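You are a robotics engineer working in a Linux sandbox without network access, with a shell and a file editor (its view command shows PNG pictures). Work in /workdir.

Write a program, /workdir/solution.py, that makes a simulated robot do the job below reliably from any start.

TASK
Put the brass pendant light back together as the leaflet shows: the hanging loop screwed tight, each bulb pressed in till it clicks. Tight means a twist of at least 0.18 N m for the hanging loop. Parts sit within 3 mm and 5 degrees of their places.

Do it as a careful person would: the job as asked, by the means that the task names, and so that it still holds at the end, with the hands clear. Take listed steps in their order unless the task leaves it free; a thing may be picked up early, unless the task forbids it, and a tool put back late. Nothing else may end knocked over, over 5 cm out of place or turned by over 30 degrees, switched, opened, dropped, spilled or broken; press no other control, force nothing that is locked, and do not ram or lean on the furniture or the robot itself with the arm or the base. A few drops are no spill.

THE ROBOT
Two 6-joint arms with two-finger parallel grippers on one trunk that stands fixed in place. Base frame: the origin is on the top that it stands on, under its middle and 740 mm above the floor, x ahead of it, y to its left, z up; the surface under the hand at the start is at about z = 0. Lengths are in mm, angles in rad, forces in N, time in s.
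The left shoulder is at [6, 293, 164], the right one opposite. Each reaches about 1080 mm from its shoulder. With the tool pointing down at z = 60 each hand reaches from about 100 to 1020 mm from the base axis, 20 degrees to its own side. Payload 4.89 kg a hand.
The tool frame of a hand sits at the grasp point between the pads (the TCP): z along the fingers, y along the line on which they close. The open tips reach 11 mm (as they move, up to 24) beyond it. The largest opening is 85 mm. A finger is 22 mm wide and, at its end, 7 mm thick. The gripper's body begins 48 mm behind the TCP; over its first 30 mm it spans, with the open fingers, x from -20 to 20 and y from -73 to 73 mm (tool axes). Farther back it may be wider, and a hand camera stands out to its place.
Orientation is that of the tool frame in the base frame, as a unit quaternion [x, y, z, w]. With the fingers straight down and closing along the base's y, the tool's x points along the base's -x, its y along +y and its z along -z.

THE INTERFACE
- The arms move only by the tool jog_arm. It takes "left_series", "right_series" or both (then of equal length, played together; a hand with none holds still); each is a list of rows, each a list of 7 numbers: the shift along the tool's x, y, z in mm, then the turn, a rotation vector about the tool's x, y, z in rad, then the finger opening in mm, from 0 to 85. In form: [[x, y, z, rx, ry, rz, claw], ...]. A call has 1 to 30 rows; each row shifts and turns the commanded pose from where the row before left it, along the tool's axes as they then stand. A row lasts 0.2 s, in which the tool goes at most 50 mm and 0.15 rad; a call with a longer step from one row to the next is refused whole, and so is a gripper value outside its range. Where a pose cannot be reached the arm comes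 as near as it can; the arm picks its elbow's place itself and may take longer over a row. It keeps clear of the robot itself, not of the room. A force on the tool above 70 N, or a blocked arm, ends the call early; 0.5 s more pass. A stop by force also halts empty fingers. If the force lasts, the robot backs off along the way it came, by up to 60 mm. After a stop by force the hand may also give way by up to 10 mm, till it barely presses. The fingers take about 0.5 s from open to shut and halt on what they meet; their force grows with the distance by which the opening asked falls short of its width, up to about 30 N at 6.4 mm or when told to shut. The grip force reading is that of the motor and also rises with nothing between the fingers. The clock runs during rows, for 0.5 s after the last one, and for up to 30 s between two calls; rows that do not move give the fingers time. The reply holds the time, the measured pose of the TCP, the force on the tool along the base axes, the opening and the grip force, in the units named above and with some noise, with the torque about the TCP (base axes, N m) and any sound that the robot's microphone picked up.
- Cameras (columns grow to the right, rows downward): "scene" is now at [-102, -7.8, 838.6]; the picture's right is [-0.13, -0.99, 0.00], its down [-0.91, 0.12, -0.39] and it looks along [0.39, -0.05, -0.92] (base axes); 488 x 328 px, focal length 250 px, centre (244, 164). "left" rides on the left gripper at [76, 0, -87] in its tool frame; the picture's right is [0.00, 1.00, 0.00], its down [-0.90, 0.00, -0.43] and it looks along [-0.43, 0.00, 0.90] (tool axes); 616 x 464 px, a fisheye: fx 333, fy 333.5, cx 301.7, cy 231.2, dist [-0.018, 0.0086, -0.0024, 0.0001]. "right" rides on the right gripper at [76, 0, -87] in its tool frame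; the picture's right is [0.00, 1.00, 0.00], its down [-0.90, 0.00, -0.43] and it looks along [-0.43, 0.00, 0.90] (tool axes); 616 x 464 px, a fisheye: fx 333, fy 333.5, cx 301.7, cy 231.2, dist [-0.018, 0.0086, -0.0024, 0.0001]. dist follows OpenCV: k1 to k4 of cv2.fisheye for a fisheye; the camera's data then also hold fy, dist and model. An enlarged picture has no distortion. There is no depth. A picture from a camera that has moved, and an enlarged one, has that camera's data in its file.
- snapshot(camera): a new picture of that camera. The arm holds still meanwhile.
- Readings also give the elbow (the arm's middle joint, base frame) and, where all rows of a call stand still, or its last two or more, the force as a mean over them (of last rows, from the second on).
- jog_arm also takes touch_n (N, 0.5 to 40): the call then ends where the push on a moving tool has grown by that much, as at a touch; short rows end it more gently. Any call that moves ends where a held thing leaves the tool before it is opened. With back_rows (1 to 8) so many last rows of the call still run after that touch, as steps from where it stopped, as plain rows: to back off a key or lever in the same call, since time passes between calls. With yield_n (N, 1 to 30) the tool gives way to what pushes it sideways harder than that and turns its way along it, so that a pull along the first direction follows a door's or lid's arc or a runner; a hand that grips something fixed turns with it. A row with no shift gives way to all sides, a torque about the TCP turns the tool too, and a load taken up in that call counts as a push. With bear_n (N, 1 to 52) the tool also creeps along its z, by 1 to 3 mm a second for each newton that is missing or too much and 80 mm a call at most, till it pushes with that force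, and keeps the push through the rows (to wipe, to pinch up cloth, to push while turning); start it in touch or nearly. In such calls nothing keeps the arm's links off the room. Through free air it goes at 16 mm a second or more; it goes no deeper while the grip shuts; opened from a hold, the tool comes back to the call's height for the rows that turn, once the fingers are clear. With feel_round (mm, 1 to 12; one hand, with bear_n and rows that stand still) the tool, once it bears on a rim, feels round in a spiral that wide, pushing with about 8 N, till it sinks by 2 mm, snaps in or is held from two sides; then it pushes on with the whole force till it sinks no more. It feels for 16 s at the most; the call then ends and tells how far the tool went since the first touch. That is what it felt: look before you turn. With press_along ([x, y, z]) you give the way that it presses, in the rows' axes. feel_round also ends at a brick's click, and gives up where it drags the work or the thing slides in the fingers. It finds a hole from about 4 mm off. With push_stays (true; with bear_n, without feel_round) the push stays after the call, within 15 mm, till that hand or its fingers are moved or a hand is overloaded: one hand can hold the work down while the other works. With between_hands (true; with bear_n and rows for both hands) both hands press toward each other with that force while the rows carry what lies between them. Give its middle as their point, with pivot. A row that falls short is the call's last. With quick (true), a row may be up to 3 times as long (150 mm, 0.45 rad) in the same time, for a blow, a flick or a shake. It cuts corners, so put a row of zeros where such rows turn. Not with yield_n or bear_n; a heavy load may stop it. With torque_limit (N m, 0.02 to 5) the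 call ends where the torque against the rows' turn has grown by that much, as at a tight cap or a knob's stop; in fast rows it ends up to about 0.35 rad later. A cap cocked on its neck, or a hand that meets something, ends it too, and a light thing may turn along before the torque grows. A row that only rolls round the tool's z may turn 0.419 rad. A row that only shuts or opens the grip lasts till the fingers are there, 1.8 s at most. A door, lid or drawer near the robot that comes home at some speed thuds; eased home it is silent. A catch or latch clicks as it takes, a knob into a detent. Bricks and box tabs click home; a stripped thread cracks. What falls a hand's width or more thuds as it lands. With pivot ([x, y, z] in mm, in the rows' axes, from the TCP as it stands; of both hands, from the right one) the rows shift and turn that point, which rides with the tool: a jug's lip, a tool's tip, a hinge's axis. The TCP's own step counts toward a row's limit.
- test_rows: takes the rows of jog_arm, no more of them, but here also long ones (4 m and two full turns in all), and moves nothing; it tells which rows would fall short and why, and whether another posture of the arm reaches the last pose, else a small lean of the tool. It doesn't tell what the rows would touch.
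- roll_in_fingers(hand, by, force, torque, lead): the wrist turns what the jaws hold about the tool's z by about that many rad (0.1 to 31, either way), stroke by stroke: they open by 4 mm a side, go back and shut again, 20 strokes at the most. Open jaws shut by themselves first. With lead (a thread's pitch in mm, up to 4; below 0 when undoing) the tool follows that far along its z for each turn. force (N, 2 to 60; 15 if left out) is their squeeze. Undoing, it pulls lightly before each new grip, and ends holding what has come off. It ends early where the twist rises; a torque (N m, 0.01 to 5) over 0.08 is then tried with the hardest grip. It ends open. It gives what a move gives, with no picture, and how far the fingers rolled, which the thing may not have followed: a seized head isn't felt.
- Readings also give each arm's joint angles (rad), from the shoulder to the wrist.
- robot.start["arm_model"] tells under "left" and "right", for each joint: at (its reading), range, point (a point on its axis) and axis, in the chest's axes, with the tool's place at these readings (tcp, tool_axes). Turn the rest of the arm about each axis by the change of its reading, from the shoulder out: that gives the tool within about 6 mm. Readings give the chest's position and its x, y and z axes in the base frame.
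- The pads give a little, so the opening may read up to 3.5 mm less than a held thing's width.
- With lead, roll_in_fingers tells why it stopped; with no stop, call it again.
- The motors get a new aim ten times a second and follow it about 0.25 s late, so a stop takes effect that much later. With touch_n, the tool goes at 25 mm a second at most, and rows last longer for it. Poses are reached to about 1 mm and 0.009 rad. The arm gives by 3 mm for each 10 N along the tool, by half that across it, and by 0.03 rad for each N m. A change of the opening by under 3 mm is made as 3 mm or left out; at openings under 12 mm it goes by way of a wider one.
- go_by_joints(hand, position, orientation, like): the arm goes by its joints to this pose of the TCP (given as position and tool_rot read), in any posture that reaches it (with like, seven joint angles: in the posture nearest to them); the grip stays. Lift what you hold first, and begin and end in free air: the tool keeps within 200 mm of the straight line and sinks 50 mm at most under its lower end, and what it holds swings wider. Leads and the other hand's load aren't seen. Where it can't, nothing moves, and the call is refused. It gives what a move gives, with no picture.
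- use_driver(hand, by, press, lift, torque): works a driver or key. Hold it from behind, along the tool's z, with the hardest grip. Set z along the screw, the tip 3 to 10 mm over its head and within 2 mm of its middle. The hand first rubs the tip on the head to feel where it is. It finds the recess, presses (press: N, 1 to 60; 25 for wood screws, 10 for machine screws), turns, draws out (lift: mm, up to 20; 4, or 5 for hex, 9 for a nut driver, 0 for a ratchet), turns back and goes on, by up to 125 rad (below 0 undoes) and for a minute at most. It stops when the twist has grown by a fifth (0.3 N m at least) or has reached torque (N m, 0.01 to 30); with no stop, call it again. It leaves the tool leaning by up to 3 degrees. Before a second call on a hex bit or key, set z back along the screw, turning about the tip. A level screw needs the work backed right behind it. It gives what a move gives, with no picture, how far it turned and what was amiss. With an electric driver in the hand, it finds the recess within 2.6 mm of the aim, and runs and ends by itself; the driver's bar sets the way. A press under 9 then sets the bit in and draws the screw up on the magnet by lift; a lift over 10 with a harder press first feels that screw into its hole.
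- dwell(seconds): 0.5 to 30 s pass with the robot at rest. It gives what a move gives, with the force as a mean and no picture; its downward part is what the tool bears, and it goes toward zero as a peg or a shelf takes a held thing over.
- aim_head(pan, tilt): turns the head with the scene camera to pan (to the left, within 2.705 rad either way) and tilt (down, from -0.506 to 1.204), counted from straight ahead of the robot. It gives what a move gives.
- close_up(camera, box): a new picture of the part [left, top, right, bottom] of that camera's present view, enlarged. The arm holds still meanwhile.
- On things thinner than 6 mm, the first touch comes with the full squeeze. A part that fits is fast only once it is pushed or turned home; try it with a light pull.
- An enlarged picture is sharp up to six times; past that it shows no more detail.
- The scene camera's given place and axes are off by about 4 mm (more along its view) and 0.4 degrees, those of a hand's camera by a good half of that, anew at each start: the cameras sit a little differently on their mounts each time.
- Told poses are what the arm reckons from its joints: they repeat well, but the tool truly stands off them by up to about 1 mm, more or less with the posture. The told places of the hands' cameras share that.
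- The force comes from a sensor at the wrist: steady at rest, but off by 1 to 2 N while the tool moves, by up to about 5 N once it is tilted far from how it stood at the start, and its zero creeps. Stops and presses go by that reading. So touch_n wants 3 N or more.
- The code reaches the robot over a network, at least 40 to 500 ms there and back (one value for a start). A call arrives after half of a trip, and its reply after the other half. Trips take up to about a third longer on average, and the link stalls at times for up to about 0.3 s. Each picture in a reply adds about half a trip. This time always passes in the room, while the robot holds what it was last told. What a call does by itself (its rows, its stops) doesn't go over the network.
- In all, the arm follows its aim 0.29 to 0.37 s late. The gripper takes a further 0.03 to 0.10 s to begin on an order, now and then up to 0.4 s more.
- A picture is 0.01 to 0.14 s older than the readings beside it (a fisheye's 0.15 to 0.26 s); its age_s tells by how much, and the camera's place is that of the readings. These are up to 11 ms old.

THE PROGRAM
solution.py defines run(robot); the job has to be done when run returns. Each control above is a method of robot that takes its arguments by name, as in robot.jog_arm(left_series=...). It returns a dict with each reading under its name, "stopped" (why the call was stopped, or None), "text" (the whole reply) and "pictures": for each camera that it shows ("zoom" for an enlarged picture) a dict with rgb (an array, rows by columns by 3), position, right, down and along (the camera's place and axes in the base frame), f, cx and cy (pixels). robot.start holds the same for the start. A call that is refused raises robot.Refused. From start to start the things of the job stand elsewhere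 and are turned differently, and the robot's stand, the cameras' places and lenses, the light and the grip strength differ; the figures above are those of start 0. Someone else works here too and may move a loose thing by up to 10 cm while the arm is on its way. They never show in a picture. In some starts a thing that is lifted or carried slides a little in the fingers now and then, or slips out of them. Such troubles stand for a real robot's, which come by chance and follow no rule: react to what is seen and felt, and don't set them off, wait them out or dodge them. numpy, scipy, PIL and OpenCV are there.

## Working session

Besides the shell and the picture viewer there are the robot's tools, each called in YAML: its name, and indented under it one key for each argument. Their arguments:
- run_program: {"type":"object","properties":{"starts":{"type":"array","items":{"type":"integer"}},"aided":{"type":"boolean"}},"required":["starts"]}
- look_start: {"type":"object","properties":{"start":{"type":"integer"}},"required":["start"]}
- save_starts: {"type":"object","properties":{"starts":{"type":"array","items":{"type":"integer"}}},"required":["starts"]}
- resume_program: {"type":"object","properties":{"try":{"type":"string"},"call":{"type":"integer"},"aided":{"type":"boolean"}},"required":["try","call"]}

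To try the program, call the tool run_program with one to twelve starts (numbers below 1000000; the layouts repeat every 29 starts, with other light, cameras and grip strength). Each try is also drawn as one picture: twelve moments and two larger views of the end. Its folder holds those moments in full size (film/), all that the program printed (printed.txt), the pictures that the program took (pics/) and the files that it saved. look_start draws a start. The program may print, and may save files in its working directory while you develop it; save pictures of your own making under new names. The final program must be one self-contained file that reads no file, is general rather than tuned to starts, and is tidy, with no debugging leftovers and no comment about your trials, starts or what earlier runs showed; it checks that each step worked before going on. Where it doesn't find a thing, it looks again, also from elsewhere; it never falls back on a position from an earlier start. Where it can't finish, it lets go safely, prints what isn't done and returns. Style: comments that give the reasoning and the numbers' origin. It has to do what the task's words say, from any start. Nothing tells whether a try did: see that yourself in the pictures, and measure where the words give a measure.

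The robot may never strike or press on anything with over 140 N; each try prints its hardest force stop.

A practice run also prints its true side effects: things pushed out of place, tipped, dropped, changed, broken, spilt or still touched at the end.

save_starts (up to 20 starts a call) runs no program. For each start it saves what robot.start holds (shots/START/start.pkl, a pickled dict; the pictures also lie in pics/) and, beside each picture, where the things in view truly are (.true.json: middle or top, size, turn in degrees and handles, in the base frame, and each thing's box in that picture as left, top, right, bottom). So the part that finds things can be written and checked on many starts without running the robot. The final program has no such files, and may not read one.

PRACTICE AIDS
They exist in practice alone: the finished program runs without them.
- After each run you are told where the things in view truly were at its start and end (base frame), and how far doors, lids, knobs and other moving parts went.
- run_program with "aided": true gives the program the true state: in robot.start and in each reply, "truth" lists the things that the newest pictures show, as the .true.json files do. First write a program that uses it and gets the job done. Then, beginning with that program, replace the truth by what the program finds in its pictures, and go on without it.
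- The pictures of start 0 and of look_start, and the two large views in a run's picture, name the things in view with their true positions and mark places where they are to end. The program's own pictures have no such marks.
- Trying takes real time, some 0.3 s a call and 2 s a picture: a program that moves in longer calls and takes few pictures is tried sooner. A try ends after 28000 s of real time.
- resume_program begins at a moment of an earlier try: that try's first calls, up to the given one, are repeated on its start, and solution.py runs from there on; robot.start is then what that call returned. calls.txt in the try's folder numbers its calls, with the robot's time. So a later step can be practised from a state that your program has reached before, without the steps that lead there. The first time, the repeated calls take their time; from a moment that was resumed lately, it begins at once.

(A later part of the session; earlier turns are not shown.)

```bash
cd /workdir; cat src/d_kin.py src/e_arm.py
```

```text
# ----------------------------------------------------------------------------------------------
# The arms. Link lengths and joint ranges are those of robot.start["arm_model"]; its third joint
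# is fixed and left out. Link thicknesses and the gripper's shape were measured in pictures.
# ----------------------------------------------------------------------------------------------

SIDE = {"left": 1, "right": -1}
OTHER = {"left": "right", "right": "left"}
SHOULDER = {hand: vec(60, 420 * side, 164) for hand, side in SIDE.items()}
UPPER_ARM, FOREARM, WRIST_OFFSET, WRIST_LINK, HAND_LENGTH = 425.0, 392.0, 134.0, 100.0, 242.0
# The ranges less a little. The elbow and the middle wrist joint also stay off their stretched
# positions, where a small step of the tool needs a large one of the joints.
JOINT_LOW = vec(-2.92, -1.60, 0.30, -1.10, 0.30, -3.00)
JOINT_HIGH = vec(2.92, 1.90, 2.82, 4.70, 2.84, 3.00)


def arm_chain(hand, joints):
    """For rows of joint angles: the TCP, the tool's axes and the links as (end, end, radius)."""
    side, q = SIDE[hand], np.atleast_2d(joints).T[..., None]
    ahead = np.cos(q[0]) * vec(1, 0, 0) - side * np.sin(q[0]) * vec(0, 1, 0)
    across = -side * np.cross(UP, ahead)

    def ray(angle):
        return np.sin(angle) * ahead + np.cos(angle) * UP

    shoulder = SHOULDER[hand] + 0 * ahead
    elbow = shoulder + UPPER_ARM * ray(q[1])
    first = elbow + FOREARM * ray(q[1] + q[2]) + 7 * across
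    second = first + (WRIST_OFFSET - 7) * across
    pitch = q[1] + q[2] - q[3] + np.pi / 2
    link = ray(pitch)
    third = second + WRIST_LINK * link
    z = ray(pitch + np.pi / 2) * np.sin(q[4]) + across * np.cos(q[4])
    x = -link * np.cos(q[5]) + side * np.cross(z, link) * np.sin(q[5])
    links = [(shoulder - 130 * UP, shoulder + 10 * UP, 64), (shoulder + 38 * across, shoulder + 152 * across, 61),
             (shoulder + 138 * across, elbow + 138 * across, 52), (elbow + 10 * across, elbow + 150 * across, 60),
             (elbow + 7 * across, first, 42), (first - 20 * across, second, 41),
             (second - 15 * link, third, 41), (third - 15 * z, third + 110 * z, 40)]
    return third + HAND_LENGTH * z, np.stack([x, np.cross(z, x), z], -1), links


def tool_pose(hand, joints):
    position, axes, _ = arm_chain(hand, joints)
    return position[0], axes[0]


def solve_joints(hand, positions, axes):
    """Joint angles for rows of tool poses, elbow up as at the start; NaN where there are none."""
    side, positions = SIDE[hand], np.atleast_2d(positions)
    axes = np.broadcast_to(axes, (len(positions), 3, 3))
    x, z = axes[..., 0], axes[..., 2]
    wrist = positions - HAND_LENGTH * z - SHOULDER[hand]
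    with np.errstate(invalid="ignore"):
        bearing = np.arctan2(wrist[:, 1], wrist[:, 0]) + side * np.arcsin(WRIST_OFFSET / norm(wrist[:, :2]))
        ahead = np.stack([np.cos(bearing), np.sin(bearing), 0 * bearing], 1)
        across = -side * np.cross(UP, ahead)
        bend = np.arccos(np.clip((z * across).sum(1), -1, 1))
        pitch = np.arctan2(-z[:, 2], (z * ahead).sum(1))
        link = np.sin(pitch)[:, None] * ahead + np.cos(pitch)[:, None] * UP
        wrist = wrist - WRIST_LINK * link
        out, up = (wrist * ahead).sum(1), wrist[:, 2]
        elbow = np.arccos((out ** 2 + up ** 2 - UPPER_ARM ** 2 - FOREARM ** 2) / (2 * UPPER_ARM * FOREARM))
        lift = np.arctan2(out, up) - np.arctan2(FOREARM * np.sin(elbow), UPPER_ARM + FOREARM * np.cos(elbow))
        roll = np.arctan2(side * (np.cross(link, x) * z).sum(1), -(link * x).sum(1))
        joints = np.stack([-side * bearing, lift, elbow, lift + elbow - pitch + np.pi / 2, bend, roll], 1)
        middle = (JOINT_LOW + JOINT_HIGH) / 2
        joints = (joints - middle + np.pi) % (2 * np.pi) - np.pi + middle
        joints[~((joints >= JOINT_LOW) & (joints <= JOINT_HIGH)).all(1)] = np.nan
    return joints


def fingertip(opening):
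    """How far the tips reach past the TCP: they swing on 57 mm links, 11 mm when open, 24 when shut."""
    return np.sqrt(57.15 ** 2 - (opening / 2 - 5.1) ** 2) - 32.8


def hand_balls(opening):
    """The gripper with its camera as balls (x, y, z, radius) in the tool's axes."""
    half, tip = opening / 2, fingertip(opening)
    finger = [(x, half + 3.4, tip - z, 3.5) for x in (-7.7, -2.6, 2.6, 7.7) for z in np.linspace(3.5, 38, 7)]
    finger += [(x, half + 9.6, tip - z, 3.8) for x in (-4, 4) for z in np.linspace(10, 40, 6)]
    joint, knuckle = vec(half + 7, tip - 44), vec(half + 25, tip - 50)
    for start, end, reach in ((joint, knuckle, 7), (joint, vec(12, -77), 12),
                              (knuckle, vec(55 + 0.13 * opening, -62 - 0.27 * opening), 10)):
        finger += [(x, *point, 8) for x in (-reach, 0, reach) for point in np.linspace(start, end, 4)]
    body = [(0, y, -63, 15) for y in (-14, 0, 14)] + [(0, y, -85, 20) for y in (-44, -22, 0, 22, 44)]
    body += [(*(27 * heading(a))[:2], -113, 13) for a in np.arange(8) * np.pi / 4]
    body += [(-42, 0, -95, 19), (-42, 0, -110, 19), (52, 0, -116, 9), (82, 0, -99, 24)]
    return np.vstack([finger, np.array(finger) * vec(1, -1, 1, 1), body])


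# ----------------------------------------------------------------------------------------------
# What the arms must keep clear of
# ----------------------------------------------------------------------------------------------

ROBOT_MARGIN = 22.0  # kept from the other arm; the robot itself refuses poses at about 15 mm
SELF_MARGIN = 30.0   # kept from the own base and upper arm; the robot refuses poses at 10 to 35 mm
LINK_MARGIN = 10.0   # the links are known less well than the hand, so they keep this much more
MAST = [(vec(0, 0, 100), vec(-180, 0, 850), 24), (vec(-150, 0, 850), vec(-110, 0, 850), 70)] \
    + [(vec(-115, y, 95), vec(60, y, 95), 14) for y in (-19, 0, 19)]
ROBOT_FEET = [Placed([Solid((0, 0), (0, radius), (top, radius), (top, 0))], place * (1, 1, 0))
              for place, radius, top in ((0 * UP, 53, 90), (SHOULDER["left"], 77, 35), (SHOULDER["right"], 77, 35))]
ROOM_REACH = 780.0   # shelves and other benches begin some 850 mm to either side of the lamp


def robot_balls(joints, openings):
    """The whole robot as balls (x, y, z, radius), from each hand's joint angles and opening."""
    capsules, balls = MAST + [(0 * UP, 80 * UP, 53)], []
    for hand in SIDE:
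        position, axes, links = arm_chain(hand, joints[hand])
        capsules = capsules + [(start[0], end[0], radius) for start, end, radius in links]
        balls += [[*(position[0] + axes[0] @ ball[:3]), ball[3]] for ball in hand_balls(openings[hand])[:-1]]
        balls += [[*(SHOULDER[hand] * (1, 1, 0) + 60 * out + 17 * UP), 20] for out in CIRCLE]
    balls += [[*point, radius] for start, end, radius in capsules
              for point in np.linspace(start, end, int(2 * norm(end - start) / radius) + 2)]
    return np.array(balls)


class Obstacles:
    """The room as one arm meets it, with the other arm at rest. Each of the `things` tells its distance from points."""

    def __init__(self, hand, other_joints, things, middle=0.0):
        self.hand, self.things, self.middle = hand, list(things) + ROBOT_FEET, middle
        self.level = -np.inf  # a height that the hand and the wrist shall stay above
        position, axes, links = arm_chain(OTHER[hand], other_joints)
        self.other_arm = [(start[0], end[0], radius) for start, end, radius in links]
        self.other_arm += [(position[0] + axes[0] @ vec(*start), position[0] + axes[0] @ vec(*end), radius)
                           for start, end, radius in (((0, -50, -5), (0, 50, -5), 30), ((0, -55, -60), (0, 55, -60), 35),
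                                                      ((-40, 0, -100), (82, 0, -100), 26))]

    def to_things(self, points):
        """Distance from points to the things on the table and to the camera mast."""
        nearest = to_capsules(points, MAST)
        low = points[:, 2] < LEAFLET_TOP + Solid.MARGIN
        near = points[low]
        nearest[low] = np.minimum(nearest[low], np.min([thing.distance(near) for thing in self.things], 0))
        return nearest

    def clearance(self, joints, opening, load=None):
        """For rows of joint angles: the smallest gap to anything, less the margins; -99 without a pose.

        load: balls in the tool's axes for a part in the fingers. The table counts only when it
        would be touched, because the fingertips have to come within a millimetre or two of it.
        """
        joints = np.atleast_2d(joints)
        result = np.full(len(joints), -99.0)
        valid = ~np.isnan(joints).any(1)
        if not valid.any():
            return result
        position, axes, links = arm_chain(self.hand, joints[valid])
        balls = hand_balls(opening) if load is None else np.vstack([hand_balls(opening), load])
        points, radii = [position[:, None] + np.einsum("nij,mj->nmi", axes, balls[:, :3])], [balls[:, 3]]
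        for start, end, radius in links[:0:-1]:
            shares = np.linspace(0, 1, int(norm(end[0] - start[0]) / 36) + 2)[:, None]
            points.append(start[:, None] + shares * (end - start)[:, None])
            radii.append(np.full(len(shares), float(radius)))
        in_hand, in_wrist = len(balls), sum(len(r) for r in radii[:4])
        points, radii = np.concatenate(points, 1), np.concatenate(radii)
        padded = radii + LINK_MARGIN * (np.arange(len(radii)) >= in_hand)
        gap = (self.to_things(points.reshape(-1, 3)).reshape(points.shape[:2]) - padded).min(1)
        # Every fourth of the small balls is enough against the robot, with its wide margins.
        few = np.flatnonzero((radii > 9) | (np.arange(len(radii)) % 4 == 0))
        wrist, hand = few[few < in_wrist], few[few < in_hand]
        robot = np.min([(to_capsules(points[:, few], self.other_arm) - radii[few]).min(1) - ROBOT_MARGIN,
                        (to_capsules(points[:, wrist], links[:3]) - radii[wrist]).min(1) - SELF_MARGIN,
                        (to_capsules(points[:, hand], links[3:5]) - radii[hand]).min(1) - ROBOT_MARGIN], 0)
        robot = np.minimum(robot, ROOM_REACH - (abs(points[..., 1] - self.middle) + radii).max(1))
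        # Where the margins to the robot are kept, they shall not pass for a narrow gap.
        gap = np.minimum(gap, np.where(robot < 0, robot, robot + 12))
        gap = np.minimum(gap, (points[..., 2] - radii)[:, :in_wrist].min(1) - self.level)
        floor = (points[..., 2] - padded - 5 * (radii > 12)).min(1)
        result[valid] = np.where(floor < 0.3, np.minimum(gap, floor - 1), gap)
        return result


# ----------------------------------------------------------------------------------------------
# Paths
# ----------------------------------------------------------------------------------------------

ROW_SHIFT, ROW_TURN = 48.0, 0.145  # just under the limits of a row


def rows_needed(hand, start, end):
    """How many rows a straight move in joint angles takes."""
    position, axes, _ = arm_chain(hand, np.linspace(start, end, 9))
    shifts = norm(np.diff(position, axis=0))
    turns = np.arccos(np.clip((np.einsum("nij,nij->n", axes[1:], axes[:-1]) - 1) / 2, -1, 1))
    return max(1, int(np.ceil(8.3 * max(shifts.max() / ROW_SHIFT, turns.max() / ROW_TURN))))


def shifted(hand, joints, shifts):
    """Joint angles for the same tool axes at each of the shifts from the pose of `joints`."""
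    position, axes = tool_pose(hand, joints)
    found = solve_joints(hand, position + np.atleast_2d(shifts), axes)
    with np.errstate(invalid="ignore"):
        found[abs(found - joints).max(1) > 1.5] = np.nan  # a joint would have to go the other way round
    return found


def find_path(obstacles, start, goal, opening, load=None):
    """Corner points, in joint angles, of a free path; None if none is found.

    The hand goes straight if it can, else it rises at both ends, no more than it must;
    failing that it goes by way of one more point, drawn at random.
    """
    hand = obstacles.hand
    at_ends = obstacles.clearance([start, goal], opening, load)
    ends = np.array([tool_pose(hand, start)[0], tool_pose(hand, goal)[0]])

    def free(first, second):
        joints = np.linspace(first, second, 3 * rows_needed(hand, first, second) + 1)
        for some in (joints[2::5], joints):
            if len(some):
                # 15 mm all the way, but no more than an end has itself while the hand is near that end.
                away = norm(arm_chain(hand, some)[0][:, None] - ends)
                if (obstacles.clearance(some, opening, load) < np.minimum(15, (at_ends - 1.5 + away / 6).min(1))).any():
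                    return False
        return True

    def raised(joints, level):
        """The steps straight up to this level, as far as they are free."""
        rise = level - tool_pose(hand, joints)[0][2]
        steps = [joints]
        if rise > 5:
            for step in shifted(hand, joints, np.outer(np.linspace(0, rise, int(rise / 47) + 2)[1:], UP)):
                if np.isnan(step).any() or not free(steps[-1], step):
                    break
                steps.append(step)
        return steps

    if free(start, goal):
        return [start, goal]
    options = []
    for level in np.arange(ends[:, 2].min() + 45, max(ends[:, 2].max() + 60, 480), 45):
        options.append((raised(start, level), raised(goal, level)[::-1]))
        if free(options[-1][0][-1], options[-1][1][0]):
            return options[-1][0] + options[-1][1]
    random = np.random.default_rng(0)
    for spread in (0.3, 0.3, 0.6, 0.6, 1.0, 1.0):
        up, down = options[random.integers(len(options) // 2, len(options))]
        between = up[-1] + random.uniform(0, 1, (60, 6)) * (down[0] - up[-1]) + random.normal(0, spread, (60, 6))
        between = np.clip(between, JOINT_LOW, JOINT_HIGH)
        between = between[obstacles.clearance(between, opening, load) > 15]
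        for point in sorted(between, key=lambda q: rows_needed(hand, up[-1], q) + rows_needed(hand, q, down[0])):
            if free(up[-1], point) and free(point, down[0]):
                return up + [point] + down
    return None


class Arm:
    """One arm: turns poses into rows, and keeps track of the commanded pose that rows start from."""

    def __init__(self, robot, hand, readings):
        self.robot, self.hand, self.readings = robot, hand, readings
        self.position, self.axes = self.measured
        self.opening = float(np.clip(self.read("width"), 0, 85))
        self.sounds = []

    def read(self, name):
        return np.array(self.readings[f"{self.hand}_{name}"], float)

    @property
    def measured(self):
        return self.read("position"), Rotation.from_quat(self.read("tool_rot")).as_matrix()

    @property
    def joints(self):
        return np.delete(self.read("joint angles"), 2)

    def line(self, position, axes=None, step=ROW_SHIFT, start=None):
        """Poses, one for each row, straight to this pose from `start` or the commanded pose."""
        first, first_axes = start or (self.position, self.axes)
        rotation = np.zeros(3) if axes is None else turn_between(first_axes, axes)
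        count = int(np.ceil(max(norm(position - first) / step, norm(rotation) / ROW_TURN, 1e-6)))
        return [(first + (position - first) * share, first_axes @ turn(rotation * share))
                for share in np.arange(1, count + 1) / count]

    def through(self, places, axes=None, step=ROW_SHIFT):
        """Poses, one for each row, from place to place."""
        poses = self.stay()
        for place in places:
            poses += self.line(place, axes, step, poses[-1])
        return poses[1:]

    def along(self, corners, goal):
        """Poses, one for each row, along a path in joint angles and on to the exact pose `goal`."""
        poses = self.stay()
        for first, second in zip(corners, corners[1:]):
            position, axes, _ = arm_chain(self.hand, np.linspace(first, second, rows_needed(self.hand, first, second) + 1)[1:])
            poses += zip(position, axes)
        poses[-1] = goal
        return [pose for before, after in zip(poses, poses[1:]) for pose in self.line(*after, step=49.5, start=before)]

    def stay(self, rows=1):
        return [(self.position, self.axes)] * rows

    def rows(self, poses, openings):
        before = self.stay() + list(poses[:-1])
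        return [[*map(float, axes.T @ (pose[0] - position)), *map(float, turn_between(axes, pose[1])), float(opening)]
                for (position, axes), pose, opening in zip(before, poses, openings)]

    def can_reach(self, poses):
        """Asks the robot whether it would follow these poses (thinned out to the rows of one call)."""
        poses = [poses[i] for i in np.unique(np.linspace(0, len(poses) - 1, 30).round().astype(int))]
        try:
            reply = self.robot.test_rows(**{f"{self.hand}_series": self.rows(poses, [self.opening] * len(poses))})
        except self.robot.Refused:
            return False
        return "fall short" not in reply["text"]

    def call(self, control, **arguments):
        """Runs one of the robot's controls and notes its readings and sounds."""
        try:
            reply = getattr(self.robot, control)(**arguments)
        except self.robot.Refused as refusal:
            raise Trouble(f"the robot refused a move: {refusal}") from refusal
        self.readings.update(reply)
        self.sounds += re.findall(r"heard: (.*)", reply["text"])
        return reply

    def play(self, poses, opening=None, **options):
        """Runs one row for each pose. Returns why the robot stopped early, or None.

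        opening: one value for all rows or one for each. Raises Trouble if a pose was out of reach.
        """
        openings = np.broadcast_to(self.opening if opening is None else opening, len(poses))
        for first in range(0, len(poses), 30):
            some = slice(first, first + 30)
            reply = self.call("jog_arm", **{f"{self.hand}_series": self.rows(poses[some], openings[some])}, **options)
            self.position, self.axes = poses[some][-1]
            self.opening = float(openings[some][-1])
            if reply["stopped"] or "bear_n" in options or "out of reach" in reply["text"]:
                self.position, self.axes = self.measured
            if reply["stopped"]:
                return reply["stopped"]
            if "out of reach" in reply["text"]:
                raise Trouble(f"the {self.hand} hand cannot reach a pose")
        return None

    def glide(self, poses, opening=None):
        """A move through free air, where any stop is trouble."""
        stopped = self.play(poses, opening)
        if stopped:
            raise Trouble(f"the {self.hand} hand was {stopped}")
        # Rounded readings let the reckoned command drift. The arm itself rests within 0.5 mm and
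        # 0.009 rad of the command, so only a part of the difference is taken over.
        position, axes = self.measured
        self.position = self.position + 0.5 * (position - self.position)
        self.axes = self.axes @ turn(0.15 * turn_between(self.axes, axes))

    def grip(self, opening):
        """Moves the fingers and gives them the time to get there."""
        self.play(self.stay(3), opening)
        return float(self.read("width"))

    def back_along(self, poses):
        """Goes back to the first of these poses, from whichever of them it has come to."""
        reached = int(np.argmin([norm(position - self.position) for position, _ in poses]))
        self.play(self.through([position for position, _ in poses[:reached + 1:3][::-1]], poses[0][1]))
```

```bash
cd /workdir; cat src/h_plan.py
```

```text
# ----------------------------------------------------------------------------------------------
# Plans: how to take a part, and how to bring it onto its peg or to a better place on the table
# ----------------------------------------------------------------------------------------------

PAD_HALF = 11.0
TRAVEL_HEIGHT = 118.0   # above the tallest loose part, wherever someone may have put it
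TIGHT_GAP, GOOD_GAP = 1.5, 9.0
HOVER, RELEASE = 15.0, 12.0  # a part waits so high over its peg; the fingers open by so much to let go
YAWS = np.arange(24) * np.pi / 12
PARKED = {hand: (vec(400, 500 * side, 410), tool_axes(0, -0.35)) for hand, side in SIDE.items()}


def lean_of(held):
    """The lean of the tool at which a part, given in the tool's axes, stands upright."""
    return np.arctan2(-held.axis[0], -held.axis[2])


def upright_pose(held, foot, yaw):
    """The tool's pose that holds a part upright with the middle of its lower end at `foot`."""
    axes = tool_axes(yaw, lean_of(held))
    axes = turn(np.cross(axes @ held.axis, UP)) @ axes
    return foot - axes @ held.origin, axes


def carried(held, position, axes):
    """A part given in the tool's axes, with the tool at this pose."""
    return Part(held.kind, position + axes @ held.origin, axes @ held.axis)


def awkward(joints):
    """A small cost, in mm of gap, for a wrist that is wound up or bent far."""
    return 0.3 * joints[..., 5] ** 2 + 1.5 * (joints[..., 4] - np.pi / 2) ** 2


class Way:
    """A way between a pose and free air: a first leg (often none), then straight up.

    gap: the least room that the arm has on it; corners: the shifts from the pose
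    """

    def __init__(self, room, position, axes, opening, load=None, rise=None, legs=None):
        self.gap = -99.0
        rise = rise or max(TRAVEL_HEIGHT + 20 - position[2], 60)
        if legs is None:
            legs = [0 * UP, -45 * axes[:, 2]] + [reach * out + 3 * UP for reach in (25, 55) for out in CIRCLE[::2]]
        for leg in legs:
            corners = [leg, leg * (1, 1, 0) + rise * UP]
            shifts = np.vstack([np.linspace(0 * UP, leg, int(norm(leg) / 7) + 1)[:-1],
                                leg + np.outer(np.linspace(0, 1, 11) ** 1.4, corners[1] - leg)])
            joints = solve_joints(room.hand, position + shifts, axes)
            if not abs(np.diff(joints, axis=0)).max() < 0.4:
                continue
            gaps = room.clearance(joints, opening)
            if load is not None:
                # The part may touch its neighbour where it lies; then it shall come no nearer.
                points = position + shifts[:, None] + load[:, :3] @ axes.T
                own = (room.to_things(points.reshape(-1, 3)).reshape(points.shape[:2]) - load[:, 3]).min(1)
                gaps = np.minimum(gaps, own + max(5 - own[0], 0))
            if gaps.min() > self.gap + 1.5 or self.gap < TIGHT_GAP <= gaps.min():
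                self.gap, self.corners, self.joints = gaps.min(), corners, joints[-1]
            if self.gap > min(gaps[0] - 1, 4):
                break


class Grasp:
    """The tool's pose to take a part by a point; `held` is the part in the tool's axes.

    width: how wide the part is there; inset: how far the fingertips are to reach past the point
    """

    def __init__(self, part, point, width, inset, axes):
        self.part, self.width, self.axes = part, width, axes
        # The point lies `aside` from the pad's lower long edge and `inset` from its end;
        # nearer to that corner where the corner would else come within 1 mm of the table.
        sine, cosine = abs(axes[2, 0]), -axes[2, 2]
        room, aside = point[2] - 1 - abs(axes[2, 1]) * (width / 2 + 11), PAD_HALF
        if aside * sine + inset * cosine > room:
            aside = np.clip(room / max(2 * sine, 1e-6), 5, PAD_HALF)
            inset = max((room - aside * sine) / cosine, 2.5)
        self.position = point - axes @ vec(np.sign(axes[2, 0]) * (aside - PAD_HALF), 0, fingertip(width) - inset)
        self.held = Part(part.kind, (part.origin - self.position) @ axes, part.axis @ axes)

    def follow(self, before):
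        """Moves along with its part, which was measured anew and lay as `before` till then."""
        spin = turn((self.part.yaw - before.yaw) * UP) if not self.part.standing or self.part.kind is LOOP else np.eye(3)
        self.position, self.axes = self.part.middle + spin @ (self.position - before.middle), spin @ self.axes

    def find_ways(self, room, room_with_part):
        """Finds the opening and the ways in and out. Returns the least gap on them."""
        self.hand, self.gap = room.hand, -99.0
        joints = solve_joints(room.hand, self.position, self.axes)
        # The fingers open 7 mm wide of the part on either side, or 3 mm where there is little room.
        wide, narrow = (room.clearance(joints, self.width + extra)[0] for extra in (14, 6))
        self.opening = self.width + (14 if wide > min(narrow - 1, 5) else 6)
        self.way_in = Way(room_with_part, self.position, self.axes, self.opening)
        if self.way_in.gap >= TIGHT_GAP:
            self.way_out = Way(room, self.position, self.axes, self.width, self.held.balls(), rise=TRAVEL_HEIGHT + 5)
            self.gap = min(self.way_in.gap, self.way_out.gap)
        return self.gap


TILTS = np.radians(np.arange(-60, 61, 15))


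def round_grasps(part, grip, width, tilt):
    """Lists of grasps across the part's axis; all in one list hold it alike."""
    point, inset = part.origin + grip * part.axis, part.kind.inset
    if part.standing:
        yaws = YAWS if part.kind is not LOOP else part.yaw + vec(-1, 1) * np.pi / 2  # the pads either side of its ring
        return [[Grasp(part, point, width, inset, tool_axes(yaw, tilt)) for yaw in yaws]] if part.kind is not LOOP or not tilt else []
    families = [[Grasp(part, point, width, inset, turn(roll * part.axis) @ tool_axes(yaw, tilt)) for roll in (0, -0.15, 0.15, -0.3, 0.3)]
                for yaw in part.yaw + vec(0, np.pi)]
    # Pads that lie along the loop would meet its ring, which is wider than its nut.
    return [grasps for grasps in families if part.kind is not LOOP or abs(lean_of(grasps[0].held)) > 1.05]


def fitting_grasps(part):
    """Pairs of a cost and of grasps with which a part can go straight onto its peg."""
    kind, families = part.kind, []
    ends = [part] + ([Part(kind, part.origin + kind.height * part.axis, -part.axis)] if kind.either_way_up and not part.standing else [])
    for end, (rank, grip), tilt in itertools.product(ends, enumerate(kind.grips), TILTS):
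        for grasps in round_grasps(end, grip, kind.width_at(grip), tilt):
            lean = abs(lean_of(grasps[0].held))
            for grasp in grasps:
                grasp.part = part
            if lean < 1.95:
                # For a lying part half way is best: the hand then leans as much at the lamp as at the table.
                families.append((2 * rank + (4 * lean if part.standing else 2 * abs(lean - np.pi / 4)), grasps))
    return families


def shifting_grasps(part):
    """Pairs of a cost and of grasps that are good enough to move a part on the table, also out of a corner."""
    kind, families = part.kind, []
    for tilt in TILTS:
        cost = 3 * abs(tilt)
        for grip in kind.grips:
            families += [(cost, grasps) for grasps in round_grasps(part, grip, kind.width_at(grip), tilt)]
        if not part.standing:
            for grip, width in kind.end_grips:
                families += [(cost + 3, grasps) for grasps in round_grasps(part, grip, width, tilt)]
            if kind.height < 60:
                across = part.yaw + np.pi / 2
                families += [(cost + 4, [Grasp(part, part.middle, kind.height, 7, tool_axes(yaw, tilt))])
                             for yaw in (across, across + np.pi)]
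        elif kind is DISH and part.axis[2] > 0 and abs(tilt) < 0.3:
            # By its wall, with one finger in the cup, where a flat pad bridges 2.4 mm of the curve.
            families += [(cost + 4, [Grasp(part, part.origin + 11 * UP + side * 27 * axes[:, 1], 5.5, 4, axes)
                                     for axes in (tool_axes(yaw, tilt) for yaw in YAWS)]) for side in (-1, 1)]
    return families


class Placing:
    """The tool's yaw at a peg, with the way along which the open hand leaves again."""

    def __init__(self, peg, yaw, gap, way_off):
        self.peg, self.yaw, self.gap, self.way_off = peg, yaw, gap, way_off


def entry_height(kind):
    """The height at which a part's lower end begins to pass over what is on its peg."""
    return BULB.seat + BULB.height if kind is SHADE else ROD_TOP if kind.count == 1 else SOCKET_TOP


class Scene:
    """What is known of the table, and the plans that follow from it."""

    def __init__(self, table, lamp, leaflet, rack):
        self.table, self.lamp, self.leaflet, self.rack = table, lamp, leaflet, rack
        self.loose, self.fitted = [], {}  # parts on the table; (kind, peg) -> part on the lamp
        self.failed = []                  # (hand, position, axes) of grasps and placings not to try again

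    def changed(self, gone=(), added=(), fitted=()):
        """A copy without some loose parts, with others, and with more parts on the lamp."""
        scene = copy.copy(self)
        scene.loose = [part for part in self.loose if part not in gone] + list(added)
        scene.fitted = {**self.fitted, **{key: self.seated(*key) for key in fitted}}
        return scene

    def seated(self, kind, peg):
        return Part(kind, self.lamp.peg(peg) + kind.seat * UP)

    def open_pegs(self, kind):
        return [peg for peg in ([None] if kind.count == 1 else range(3)) if (kind, peg) not in self.fitted]

    def missing(self, kind):
        return len(self.open_pegs(kind)) - sum(part.kind is kind for part in self.loose)

    def near_lamp(self, part):
        return min(norm((part.middle - self.lamp.peg(peg))[:2]) for peg in (None, 0, 1, 2)) < 100

    def in_the_way(self, kind, peg):
        """The loose parts that stand too close to where a part is to come down."""
        points = self.seated(kind, peg).wires()[::3].reshape(-1, 3)
        return [part for part in self.loose if part.distance(points).min() < 5]

    def has_failed(self, hand, position, axes):
        return any(hand == other and norm(position - place) < 12 and norm(axes - turned).max() < 0.12
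                   for other, place, turned in self.failed)

    def room(self, hand, other_joints=None):
        """The obstacles for one hand; the other one is parked unless its joint angles are given."""
        if other_joints is None:
            other_joints = solve_joints(OTHER[hand], *PARKED[OTHER[hand]])[0]
        things = [self.lamp, self.leaflet, self.rack, *self.loose, *self.fitted.values()]
        return Obstacles(hand, other_joints, [thing for thing in things if thing], self.lamp.centre[1])

    def hands_for(self, place):
        return sorted(SIDE, key=lambda hand: -SIDE[hand] * (place[1] + 0.3 * self.lamp.centre[1]))

    def viewpoints(self, hand, part, yaw):
        """Yields poses from which the hand's camera looks down on a part, the freest sight first."""
        rest, room, options = self.changed(gone=[part]).room(hand), self.room(hand), []
        marks = part.wires().reshape(-1, 3)[::53]
        marks = marks[marks[:, 2] >= np.median(marks[:, 2])]
        for aside in (0 * UP, *(75 * CIRCLE[::4])):
            sight = np.linspace(marks, part.middle + aside + 260 * UP, 45)
            hidden = (rest.to_things(sight.reshape(-1, 3)).reshape(sight.shape[:2]) < -1).any(0).mean()
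            # Leaning back a little puts what lies under the camera well inside its picture.
            poses = [(part.middle + aside + height * UP - axes @ MOUNT, axes) for height in (235, 300)
                     for axes in (tool_axes(yaw + spin * np.pi / 4, -0.2) for spin in (0, 1, -1, 2, -2, 4))]
            gaps = room.clearance(solve_joints(hand, *map(np.array, zip(*poses))), 85)
            options += [(hidden + norm(aside) / 500, pose) for pose, gap in zip(poses, gaps) if gap > GOOD_GAP + 3][:1]
        return [pose for _, pose in sorted(options, key=lambda option: option[0])]

    # Taking a part and bringing it onto its peg

    def best_grasp(self, hand, part, grasps):
        """The freest of these grasps, or None."""
        room, whole = self.changed(gone=[part]).room(hand), self.room(hand)
        joints = solve_joints(hand, [g.position for g in grasps], np.array([g.axes for g in grasps]))
        gaps = room.clearance(joints, grasps[0].width + 6)
        gaps[[self.has_failed(hand, g.position, g.axes) for g in grasps]] = -99
        costs = awkward(joints) + [12 * abs(g.axes[2, 1]) for g in grasps]
        best = None
        for i in np.argsort(np.nan_to_num(costs) - np.minimum(gaps, GOOD_GAP + 6))[:5]:
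            grasp = copy.copy(grasps[i])
            if gaps[i] >= TIGHT_GAP and grasp.find_ways(room, whole) >= TIGHT_GAP:
                # The way in counts the part itself, which is 4 to 7 mm from the fingers.
                grasp.merit = min(gaps[i], GOOD_GAP) + min(grasp.gap, 5) - costs[i] - 2 * bool(norm(grasp.way_out.corners[0]))
                if best is None or grasp.merit > best.merit:
                    best = grasp
                if grasp.gap > 4:
                    break
        return best

    def placings(self, hand, held, width):
        """The ways to bring a held part down onto a free peg, the freest first."""
        kind, room, found = held.kind, self.room(hand), []
        travel = entry_height(kind) + HOVER - kind.seat
        for peg in self.open_pegs(kind):
            if self.in_the_way(kind, peg):
                continue
            poses = [upright_pose(held, self.seated(kind, peg).origin, yaw) for yaw in YAWS]
            joints = solve_joints(hand, *map(np.array, zip(*poses)))
            gaps = room.clearance(joints, width + 8)
            gaps[[self.has_failed(hand, *pose) for pose in poses]] = -99
            merits = np.minimum(gaps, GOOD_GAP + 6) - np.nan_to_num(awkward(joints))
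            after = self.changed(fitted=[(kind, peg)]).room(hand)
            for i in [i for i in np.argsort(-merits) if gaps[i] >= TIGHT_GAP][:3]:
                position, axes = poses[i]
                down = Way(room, position, axes, width, rise=travel, legs=[0 * UP])
                off = Way(after, position, axes, width + RELEASE, rise=70, legs=[-45 * axes[:, 2], 0 * UP])
                if min(down.gap, off.gap) >= TIGHT_GAP:
                    found.append((merits[i], Placing(peg, YAWS[i], gaps[i], off)))
        return [placing for _, placing in sorted(found, key=lambda pair: -pair[0])]

    def direct_grasp(self, part):
        """The best grasp that brings a part straight onto a free peg, or None. Its merit counts both ends."""
        best, families, rest = None, fitting_grasps(part), self.changed(gone=[part])
        options = [(cost + 2 * rank, hand, grasps) for rank, hand in enumerate(self.hands_for(part.middle)) for cost, grasps in families]
        for cost, hand, grasps in sorted(options, key=lambda option: option[0]):
            if best and best.merit > 2 * GOOD_GAP + 2 - cost:
                break
            grasp = self.best_grasp(hand, part, grasps)
            for placing in rest.placings(hand, grasp.held, grasp.width)[:1] if grasp else ():
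                grasp.merit += min(placing.gap, GOOD_GAP) - cost
                if best is None or grasp.merit > best.merit:
                    best = grasp
        return best

    # Moving a part to a better place on the table

    def free_spots(self, near):
        """Places on the table with room all round, those close to `near` first."""
        places = TABLE_GRID[::10, ::10].reshape(-1, 3)
        places = places[(places[:, 0] > 150) & ((places[:, :2] > self.table[0] + 90) & (places[:, :2] < self.table[1] - 90)).all(1)]
        room = self.room("left")
        space = np.min([room.to_things(places + height * UP) for height in (10, 70)]
                       + [norm(places - self.lamp.centre) - ARM_REACH - 40]
                       + [norm((places - SHOULDER[hand])[:, :2]) - 170 for hand in SIDE], 0)
        order = np.argsort(norm(places - near * (1, 1, 0)) - 4 * np.minimum(space, 90))
        chosen = []
        for place in places[order][space[order] > 50]:
            if all(norm(place - other) > 70 for other in chosen):
                chosen.append(place)
        return chosen[:8]

    def layings(self, grasp, held):
        """Yields (tool position, tool axes, part) for putting down what was taken with this grasp.

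        It comes to rest in its usual way if the hand can turn it so, else in the next best.
        """
        kind, hand, room = held.kind, grasp.hand, self.room(grasp.hand)
        spots, rise_before = self.free_spots(grasp.part.middle), carried(grasp.held, grasp.position, grasp.axes).rise
        for rise in kind.rests:
            if abs(held.axis[1]) < 0.1:
                leans = {round(lean_of(held) + side * (UPRIGHT - rise), 2) for side in (1, -1)}
                tilted = [axes for axes in (tool_axes(0, lean) for lean in leans) if axes[2, 2] < -0.4]
            else:
                tilted = [grasp.axes] if abs(rise - rise_before) < 0.1 else []
            for turn_rank, place, axes in itertools.product(range(12), spots, tilted):
                every = np.array([turn(yaw * UP) @ axes for yaw in YAWS[::2]])
                parts = [kind.resting(place, rise, carried(held, place, turned).yaw) for turned in every]
                positions = np.array([part.origin - turned @ held.origin for part, turned in zip(parts, every)])
                i = np.argsort(awkward(solve_joints(hand, positions, every)))[5 * turn_rank % 12]
                if not self.has_failed(hand, positions[i], every[i]) \
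                        and Way(room, positions[i], every[i], grasp.width + RELEASE, legs=[0 * UP]).gap > GOOD_GAP:
                    yield positions[i], every[i], parts[i]

    def at_turn_of(self, kind):
        """The scene as it will be when the steps before this kind's are done."""
        earlier = LEAFLET_ORDER[:LEAFLET_ORDER.index(kind)]
        return self.changed(gone=[part for part in self.loose if part.kind in earlier],
                            fitted=[(other, peg) for other in earlier for peg in self.open_pegs(other)])

    def will_do(self, part):
        """Whether a part is out of the way of the others, and can be taken with some ease when its turn comes."""
        if any(part in self.in_the_way(DISH, peg) for peg in self.open_pegs(DISH)):
            return False
        grasp = self.at_turn_of(part.kind).direct_grasp(part)
        return grasp is not None and grasp.gap > 3

    def shifting_grasp(self, part):
        """The best grasp after which a part can be put down where it will do, or None."""
        rest, grasps = self.changed(gone=[part]), []
        for hand, (cost, family) in itertools.product(SIDE, shifting_grasps(part)):
            grasp = self.best_grasp(hand, part, family)
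            if grasp:
                grasp.merit -= cost
                grasps.append(grasp)
        grasps.sort(key=lambda grasp: -grasp.merit)
        for grasp in grasps[:4]:
            if rest.good_laying(grasp, grasp.held):
                return grasp
        # A part that has to be turned over needs two moves; the first only lays it on its side.
        return next((grasp for grasp in grasps for _, _, laid in itertools.islice(rest.layings(grasp, grasp.held), 1)
                     if abs(laid.rise - part.rise) > 1), None)

    def good_laying(self, grasp, held):
        return next((laying for laying in itertools.islice(self.layings(grasp, held), 12)
                     if self.changed(added=laying[2:]).will_do(laying[2])), None)

    def next_move(self, kind):
        """What to do next toward fitting this kind: a grasp, and whether its part goes onto the lamp."""
        # What lies close to the lamp gets harder to reach with each part that is fitted, so it is moved early.
        for part in self.loose:
            if part.kind is not kind and not part.ready and self.near_lamp(part):
                part.ready = self.will_do(part)
                grasp = None if part.ready else self.shifting_grasp(part)
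                if grasp:
                    return grasp, False
        parts = [part for part in self.loose if part.kind is kind]
        grasps = [grasp for grasp in map(self.direct_grasp, parts) if grasp]
        if grasps:
            return max(grasps, key=lambda grasp: grasp.merit + 5 * self.near_lamp(grasp.part)), True
        neighbours = sorted((other for other in self.loose if other not in parts),
                            key=lambda other: min(other.distance(part.middle[None])[0] for part in parts))
        for part in parts + [other for other in neighbours if min(other.distance(part.middle[None])[0] for part in parts) < 80]:
            grasp = self.shifting_grasp(part)
            if grasp:
                return grasp, False
        raise Trouble(f"no way was found to take the {kind.name}")
```

```bash
cd /workdir; cat src/g_fit.py src/j_job.py
```

```text
# ----------------------------------------------------------------------------------------------
# Close measurements in enlarged pictures. Each gives its result and the share of the edges found.
# ----------------------------------------------------------------------------------------------

CLEAR_SHARE = 0.3  # a model that lies on its part finds 0.4 to 0.8 of its edges, one beside it about 0.15


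class Screen:
    """What may hide a part, in the part's own axes. `hiding` gives the distance from points in the picture's frame."""

    def __init__(self, hiding, origin, axes):
        self.hiding, self.origin, self.axes = hiding, origin, axes

    def distance(self, points):
        return self.hiding(self.origin + points.reshape(-1, 3) @ self.axes.T).reshape(points.shape[:-1])


def to_fingers(points, opening):
    """Distance from points in the tool's axes to the fingers, taken as two blocks."""
    x, y, z = points.T
    return np.max([abs(x) - 11.7, abs(abs(y) - opening / 2 - 7) - 7.5, z - fingertip(opening) - 0.7], 0)


def fit_peg(picture, body, foot):
    """Measures the foot point of the rod or of a socket, seen from straight above."""
    values, share = fit_outline(picture, outline_of([body], spacing=1.0), lambda v: (foot + (*v, 0), np.eye(3)), (7, 7), (1, 1))
    return foot + (*values, 0), share


def fit_resting(picture, part, hiding, reach):
    """Measures a part on the table, where it can only slide and turn about the vertical."""
    kind, frame = part.kind, axes_about(part.axis)
    count = 2 if part.standing and kind is not LOOP else 3

    def posed(values):
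        axes = turn(values[2:].sum() * UP) @ frame
        return part.middle + (*values[:2], 0) - axes[:, 2] * kind.height / 2, axes

    outline = outline_of(kind.bodies, [Screen(hiding, part.origin, frame)])
    lever = max(kind.radius, kind.height / 3)
    values, share = fit_outline(picture, outline, posed, vec(reach, reach, reach / lever)[:count], (1, 1, lever)[:count])
    origin, axes = posed(values)
    return Part(kind, origin, axes[:, 2]), share


def fit_held(picture, held, opening, reach):
    """Measures a part between the pads, in a picture that is placed in the tool's axes.

    The pads leave it free to slide along x and z and to swing about y.
    """
    kind = held.kind
    grip = np.clip((vec(0, 0, fingertip(opening) - kind.inset) - held.origin) @ held.axis, 0, kind.height)
    across = vec(1, 0, 0) if kind is LOOP and abs(held.axis[2]) > 0.9 else vec(0, 1, 0)  # where the ring lies
    level = unit(np.cross(across, held.axis))
    frame = np.stack([level, np.cross(held.axis, level), held.axis], 1)

    def posed(values):
        axes = turn(vec(0, values[2], 0)) @ frame
        return held.origin + grip * (held.axis - axes[:, 2]) + vec(values[0], 0, values[1]), axes

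    outline = outline_of(kind.bodies, [Screen(lambda points: to_fingers(points, opening), held.origin, frame)])
    lever = max(kind.radius, kind.height / 3)
    values, share = fit_outline(picture, outline, posed, reach * vec(1, 1, 0.04), (1, 1, lever))
    # Along the line of sight one picture is good to some 1.5 mm only, less than the grasp itself
    # is. That part of a slide is believed as far as the part has plainly slid across the picture.
    sight = unit((held.middle - picture.position)[::2])
    along = values[:2] @ sight
    values[:2] -= sight * along / (1 + (max(norm(values[:2] - along * sight), abs(along) / 2) / 2) ** 4)
    origin, axes = posed(values)
    return Part(kind, origin, axes[:, 2]), share


def fit_seated(picture, part, hiding):
    """Measures how far above its expected height a part on a peg stands, seen aslant."""
    frame, aside = axes_about(part.axis), unit(np.cross(UP, part.origin - picture.position))
    outline = outline_of(part.kind.bodies, [Screen(hiding, part.origin, frame)])
    values, share = fit_outline(picture, outline, lambda v: (part.origin + v[0] * aside + (v[1] + 5) * UP, frame), (3, 10), (1, 1))
    return values[1] + 5, share


# ----------------------------------------------------------------------------------------------
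# The job
# ----------------------------------------------------------------------------------------------

LIGHT_TOUCH = 5.0   # the force reading is off by 1 to 2 N while the tool moves
FIRM_TOUCH = 12.0   # enough for a peg's chamfer to guide a part that is 2 mm off
SIDE_GIVE = 0.15    # mm that the arm gives for each newton across the tool
THREAD_LEAD = 1.5   # mm a turn, as on an M10 rod
TIGHT_TWIST = 0.32  # N m: the 0.18 that is asked for, with room for the error of the reading


class Job(Observer):
    """Takes the parts one by one and fits them."""

    def __init__(self, robot):
        super().__init__(robot)
        self.grasp = self.held = None  # how the part in the fingers was taken, and how it lies in the tool's axes

    def holds(self):
        """Whether the fingers are still shut on something as wide as their part."""
        return abs(self.arms[self.grasp.hand].read("width") - self.grasp.width + 0.5) < 3

    def take(self, grasp):
        """Looks at a loose part from close by, and picks it up."""
        part, hand, before = grasp.part, grasp.hand, copy.copy(grasp.part)
        self.inspect(hand, part, np.arctan2(-grasp.axes[0, 1], grasp.axes[1, 1]))
        grasp.follow(before)
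        if grasp.find_ways(self.scene.changed(gone=[part]).room(hand), self.scene.room(hand)) < TIGHT_GAP:
            raise Trouble(f"the {part.kind.name} has to be taken in another way")
        self.reach(grasp)
        self.lift()

    def reach(self, grasp):
        """Brings the open fingers round a part, feeling for anything in their way, and shuts them."""
        arm, part = self.arms[grasp.hand], grasp.part
        leg, top = grasp.position + np.array(grasp.way_in.corners)
        poses = arm.line(leg, step=5, start=(top, grasp.axes))
        poses += arm.line(grasp.position, step=4, start=poses[-1])
        attempt = grasp.hand, grasp.position, grasp.axes
        if not self.travel(grasp.hand, top, grasp.axes, grasp.opening, then=poses[3::4] + poses[-1:]):
            self.scene.failed.append(attempt)
            raise Trouble(f"the hand cannot get to the {part.kind.name} in this way")
        try:
            # Within 2 mm of the goal it is only the table that the fingertips have met.
            if arm.play(poses + poses[-1:], touch_n=LIGHT_TOUCH) and norm(arm.position - grasp.position) > 2:
                self.scene.failed.append(attempt)
                raise Trouble(f"the hand met something on its way to the {part.kind.name}")
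            self.check_between(grasp)
            self.grasp = grasp
            arm.grip(0)
            if not self.holds():
                self.scene.failed.append(attempt)
                arm.grip(grasp.opening)
                raise Trouble(f"the fingers did not get hold of the {part.kind.name}")
        except Trouble:
            arm.back_along(poses)
            raise
        # The pads have drawn the part into their middle plane, as planned.
        position, axes = arm.measured
        planned = carried(grasp.held, grasp.position, grasp.axes)
        self.held = Part(part.kind, (planned.origin - position) @ axes, planned.axis @ axes * (1, 1, 1))
        self.held.origin[1], self.held.axis[1] = grasp.held.origin[1], grasp.held.axis[1]
        self.scene.loose = [other for other in self.scene.loose if other is not part]

    def check_between(self, grasp):
        """A last look before the fingers shut, in case the part was moved while the hand came down."""
        part, (position, axes) = grasp.part, self.arms[grasp.hand].measured
        room = self.scene.changed(gone=[part]).room(grasp.hand)

        def hiding(points):
            return np.minimum(room.to_things(points), to_fingers((points - position) @ axes, grasp.opening))

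        found, share = fit_resting(self.close_up(grasp.hand, [part]), part, hiding, 4)
        if share < 0.6 * CLEAR_SHARE:
            raise Trouble(f"the {part.kind.name} is not between the fingers")

    def lift(self):
        grasp, arm = self.grasp, self.arms[self.grasp.hand]
        leg, top = arm.position + np.array(grasp.way_out.corners)
        poses = arm.through([leg, leg + 25 * UP], step=5)
        if arm.play(poses, touch_n=FIRM_TOUCH) and self.holds():
            self.scene.failed.append((grasp.hand, grasp.position, grasp.axes))
            arm.back_along([(grasp.position, grasp.axes)] + poses)
            self.let_go(grasp.way_in, grasp.opening)
            self.scene.loose.append(grasp.part)
            raise Trouble(f"the {grasp.part.kind.name} caught on something as it was lifted")
        arm.glide(arm.line(top, step=30))
        self.check_hold()

    def check_hold(self):
        if not self.holds():
            raise Trouble(f"the {self.held.kind.name} slipped out of the fingers")

    def look_in_hand(self):
        """Measures how the part lies between the pads now. Returns how far its ends have moved."""
        hand, arm, before = self.grasp.hand, self.arms[self.grasp.hand], self.held
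        self.check_hold()
        picture = self.close_up(hand, [carried(before, *arm.measured)]).placed(*self.mounts[hand])
        (near, near_share), (far, far_share) = (fit_held(picture, before, self.grasp.width, reach) for reach in (4, 12))
        found, share = (far, far_share) if far_share > near_share + 0.06 else (near, near_share)
        if share < CLEAR_SHARE:
            raise Trouble(f"the {before.kind.name} is not seen clearly between the fingers")
        self.held = found
        return max(norm(found.origin - before.origin), norm(found.middle - before.middle))

    def let_go(self, way, opening):
        """Opens the fingers and leaves along this way."""
        arm = self.arms[self.grasp.hand]
        arm.grip(opening)
        self.held = None
        poses = arm.through(arm.position + np.array(way.corners), step=20)
        arm.glide(poses + poses[-1:] * 2)

    def put_down(self):
        """Sets the part in the fingers down on the table, if possible where it is easy to fit from."""
        grasp, arm = self.grasp, self.arms[self.grasp.hand]
        if abs(self.held.axis[1]) + abs(self.held.origin[1]) < 0.1:
            with contextlib.suppress(Trouble):
                self.look_in_hand()
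        self.check_hold()
        for _ in range(6):
            laying = self.scene.good_laying(grasp, self.held) or next(self.scene.layings(grasp, self.held), None)
            if laying is None:
                break
            position, axes, laid = laying
            if self.travel(grasp.hand, position + (TRAVEL_HEIGHT + 5) * UP, axes, held=self.held, then=[(position, axes)]):
                poses = arm.through([position + 12 * UP], step=5)
                poses += arm.line(position - 8 * UP, step=2, start=poses[-1])
                if arm.play(poses, touch_n=LIGHT_TOUCH) and arm.position[2] > position[2] + 12 and self.holds():
                    arm.back_along(poses)
                else:
                    self.check_hold()
                    self.scene.loose.append(laid)
                    self.let_go(Way(self.room(grasp.hand), position, axes, grasp.width + RELEASE), grasp.width + RELEASE)
                    return
            self.scene.failed.append((grasp.hand, position, axes))
        raise Trouble(f"no place was found to put the {self.held.kind.name} down")

    def line_up(self):
        """Holds the part upright just over a free peg. Returns the placing."""
        hand, arm, kind, placing = self.grasp.hand, self.arms[self.grasp.hand], self.held.kind, None
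        for _ in range(8):
            options = self.scene.placings(hand, self.held, self.grasp.width)
            if not options:
                break
            # After a slide in the fingers the hand stays where it is, if that still has room.
            placing = next((p for p in options if placing and (p.peg, p.yaw) == (placing.peg, placing.yaw)), options[0])
            foot = self.peg(hand, placing.peg) + (entry_height(kind) + HOVER) * UP
            seated = upright_pose(self.held, self.peg(hand, placing.peg) + kind.seat * UP, placing.yaw)
            if not self.travel(hand, *upright_pose(self.held, foot, placing.yaw), held=self.held, then=[seated]):
                self.scene.failed.append((hand, *seated))
            elif self.look_in_hand() < 3:
                position, axes = upright_pose(self.held, foot - (HOVER - 6) * UP, placing.yaw)
                arm.glide(arm.line(position, axes) + [(position, axes)] * 2)
                # What the arm still lacks of the pose is made up for, at the part's lower end.
                miss = (foot - carried(self.held, *arm.measured).origin) * (1, 1, 0)
                if norm(miss) > 0.5:
                    arm.play(arm.line(arm.position + miss) * 2)
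                return placing
        raise Trouble(f"no way was found to bring the {kind.name} over its place")

    def foot_height(self):
        return carried(self.held, *self.arms[self.grasp.hand].measured).origin[2]

    def lower(self):
        """Lowers the part till it meets its seat. Where it meets the peg's end instead, it feels for the hole."""
        arm, kind = self.arms[self.grasp.hand], self.held.kind
        free, entry = arm.read("contact_force"), DISH.seat + DISH.height if kind is SHADE else entry_height(kind)
        for _ in range(6):
            left = self.foot_height() - kind.seat
            poses = arm.through([arm.position - max(left - 5, 0) * UP], step=4)
            poses += arm.line(arm.position - (left + 3) * UP, step=2, start=poses[-1])
            stopped = arm.play(poses, touch_n=FIRM_TOUCH)
            self.check_hold()
            if not stopped or self.foot_height() < kind.seat + 2.5:
                return
            if self.foot_height() > entry - 4:
                arm.play(arm.stay(3), bear_n=10, feel_round=5, press_along=(-UP @ arm.axes).tolist())
            else:
                # On the peg it only binds, so the hand gives way to the push from the side.
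                arm.play(arm.line(arm.position + SIDE_GIVE * (arm.read("contact_force") - free) * (1, 1, 0)) * 2)
        raise Trouble(f"the {kind.name} does not go down onto its seat")

    def press_in(self):
        """Presses a bulb down, a little harder each time, till it clicks; push fits take 30 N at most."""
        arm = self.arms[self.grasp.hand]
        for _ in range(10):
            if any("snap" in sound or "click" in sound for sound in arm.sounds):
                return
            if arm.read("contact_force")[2] > 36 or arm.play(arm.line(arm.position - 1.5 * UP) * 3):
                break
        raise Trouble("the bulb did not click")

    def fit(self):
        """Brings the part in the fingers onto a peg and lets go of it there."""
        hand, arm, kind = self.grasp.hand, self.arms[self.grasp.hand], self.held.kind
        placing = self.line_up()
        hover, arm.sounds = arm.position + HOVER * UP, []
        try:
            self.lower()
            if kind is BULB:
                self.press_in()
        except Trouble:
            arm.play(arm.line(hover, step=5), touch_n=2 * FIRM_TOUCH)
            raise
        # The push is taken off first, or the hand would dip as it opens.
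        arm.play(arm.line(arm.measured[0]))
        part = Part(kind, self.peg(hand, placing.peg) + kind.seat * UP, unit(UP + 1e-4 * heading(placing.yaw)))
        self.let_go(placing.way_off, self.grasp.width + RELEASE)
        height = self.height_on_peg(hand, part)
        if height is None:
            raise Trouble(f"the {kind.name} is not seen on its peg")
        self.scene.fitted[kind, placing.peg] = part

    def height_on_peg(self, hand, part):
        """How far a part on a peg stands above where it should, or None if it is not seen there."""
        arm, room = self.arms[hand], self.scene.changed().room(hand)
        position, axes = arm.measured

        def hiding(points):
            return np.minimum(room.to_things(points), to_fingers((points - position) @ axes, arm.opening))

        height, share = fit_seated(self.close_up(hand, [part, part.middle[None] + 15 * UP]), part, hiding)
        return height if share > 0.6 * CLEAR_SHARE else None

    def tighten(self):
        """Takes the hanging loop from above and screws it down till the twist says that it is tight."""
        loop = self.scene.fitted[LOOP, None]
        options = [(hand, tool_axes(loop.yaw + side * np.pi / 2)) for hand in SIDE for side in (-1, 1)]
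        place = loop.origin + (3 + fingertip(LOOP.width_at(8))) * UP
        for hand, axes in sorted(options, key=lambda o: np.nan_to_num(awkward(solve_joints(o[0], place, o[1]))[0], nan=99)):
            self.park(OTHER[hand])
            position = self.peg(hand, None) + place[2] * UP
            if self.travel(hand, position + 65 * UP, axes, 50, then=[(position, axes)]):
                break
        else:
            raise Trouble("neither hand gets over the hanging loop")
        arm = self.arms[hand]
        try:
            if arm.play(arm.line(position, step=5), touch_n=LIGHT_TOUCH):
                raise Trouble("the hand met something on its way to the hanging loop")
            if abs(arm.grip(0) - LOOP.width_at(8)) > 3:
                raise Trouble("the fingers did not get hold of the hanging loop")
            # The 7 mm down to the collar are 4.7 turns, or 29 rad.
            for _ in range(4):
                reply = arm.call("roll_in_fingers", hand=hand, by=16, force=25, torque=TIGHT_TWIST, lead=THREAD_LEAD)
                arm.position, arm.axes = arm.measured
                if "torque asked for" in (reply["stopped"] or ""):
                    break
            else:
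                raise Trouble("the hanging loop does not get tight")
        finally:
            arm.grip(50)
            arm.glide(arm.line(position + 65 * UP, step=20) + [(position + 65 * UP, arm.axes)] * 2)
        loop.origin[2] = LOOP_TIGHT

    def recover(self):
        """After trouble: sets down what is still held, and finds what has gone astray."""
        if self.held and self.holds():
            self.put_down()
        self.held = None
        if any(map(self.scene.missing, LEAFLET_ORDER)):
            self.survey()

    def step(self, kind):
        if kind is LOOP and not self.scene.open_pegs(LOOP):
            return self.tighten()
        if not any(part.kind is kind for part in self.scene.loose):
            raise Trouble(f"a {kind.name} was not found")
        grasp, onto_lamp = self.scene.next_move(kind)
        self.take(grasp)
        return self.fit() if onto_lamp else self.put_down()

    def done(self, kind):
        return not self.scene.open_pegs(kind) and (kind is not LOOP or self.scene.fitted[LOOP, None].origin[2] == LOOP_TIGHT)

    def work(self):
        self.survey()
        self.measure_pegs()
        for kind in LEAFLET_ORDER:
            troubles = 0
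            while not self.done(kind):
                try:
                    self.step(kind)
                except Trouble as trouble:
                    troubles += 1
                    if troubles > 8:
                        raise
                    print(f"Trying again: {trouble}.")
                    self.recover()


def run(robot):
    job = Job(robot)
    try:
        job.work()
    except Trouble as trouble:
        print(f"Stopped: {trouble}.")
    for hand in SIDE:
        job.park(hand)
```

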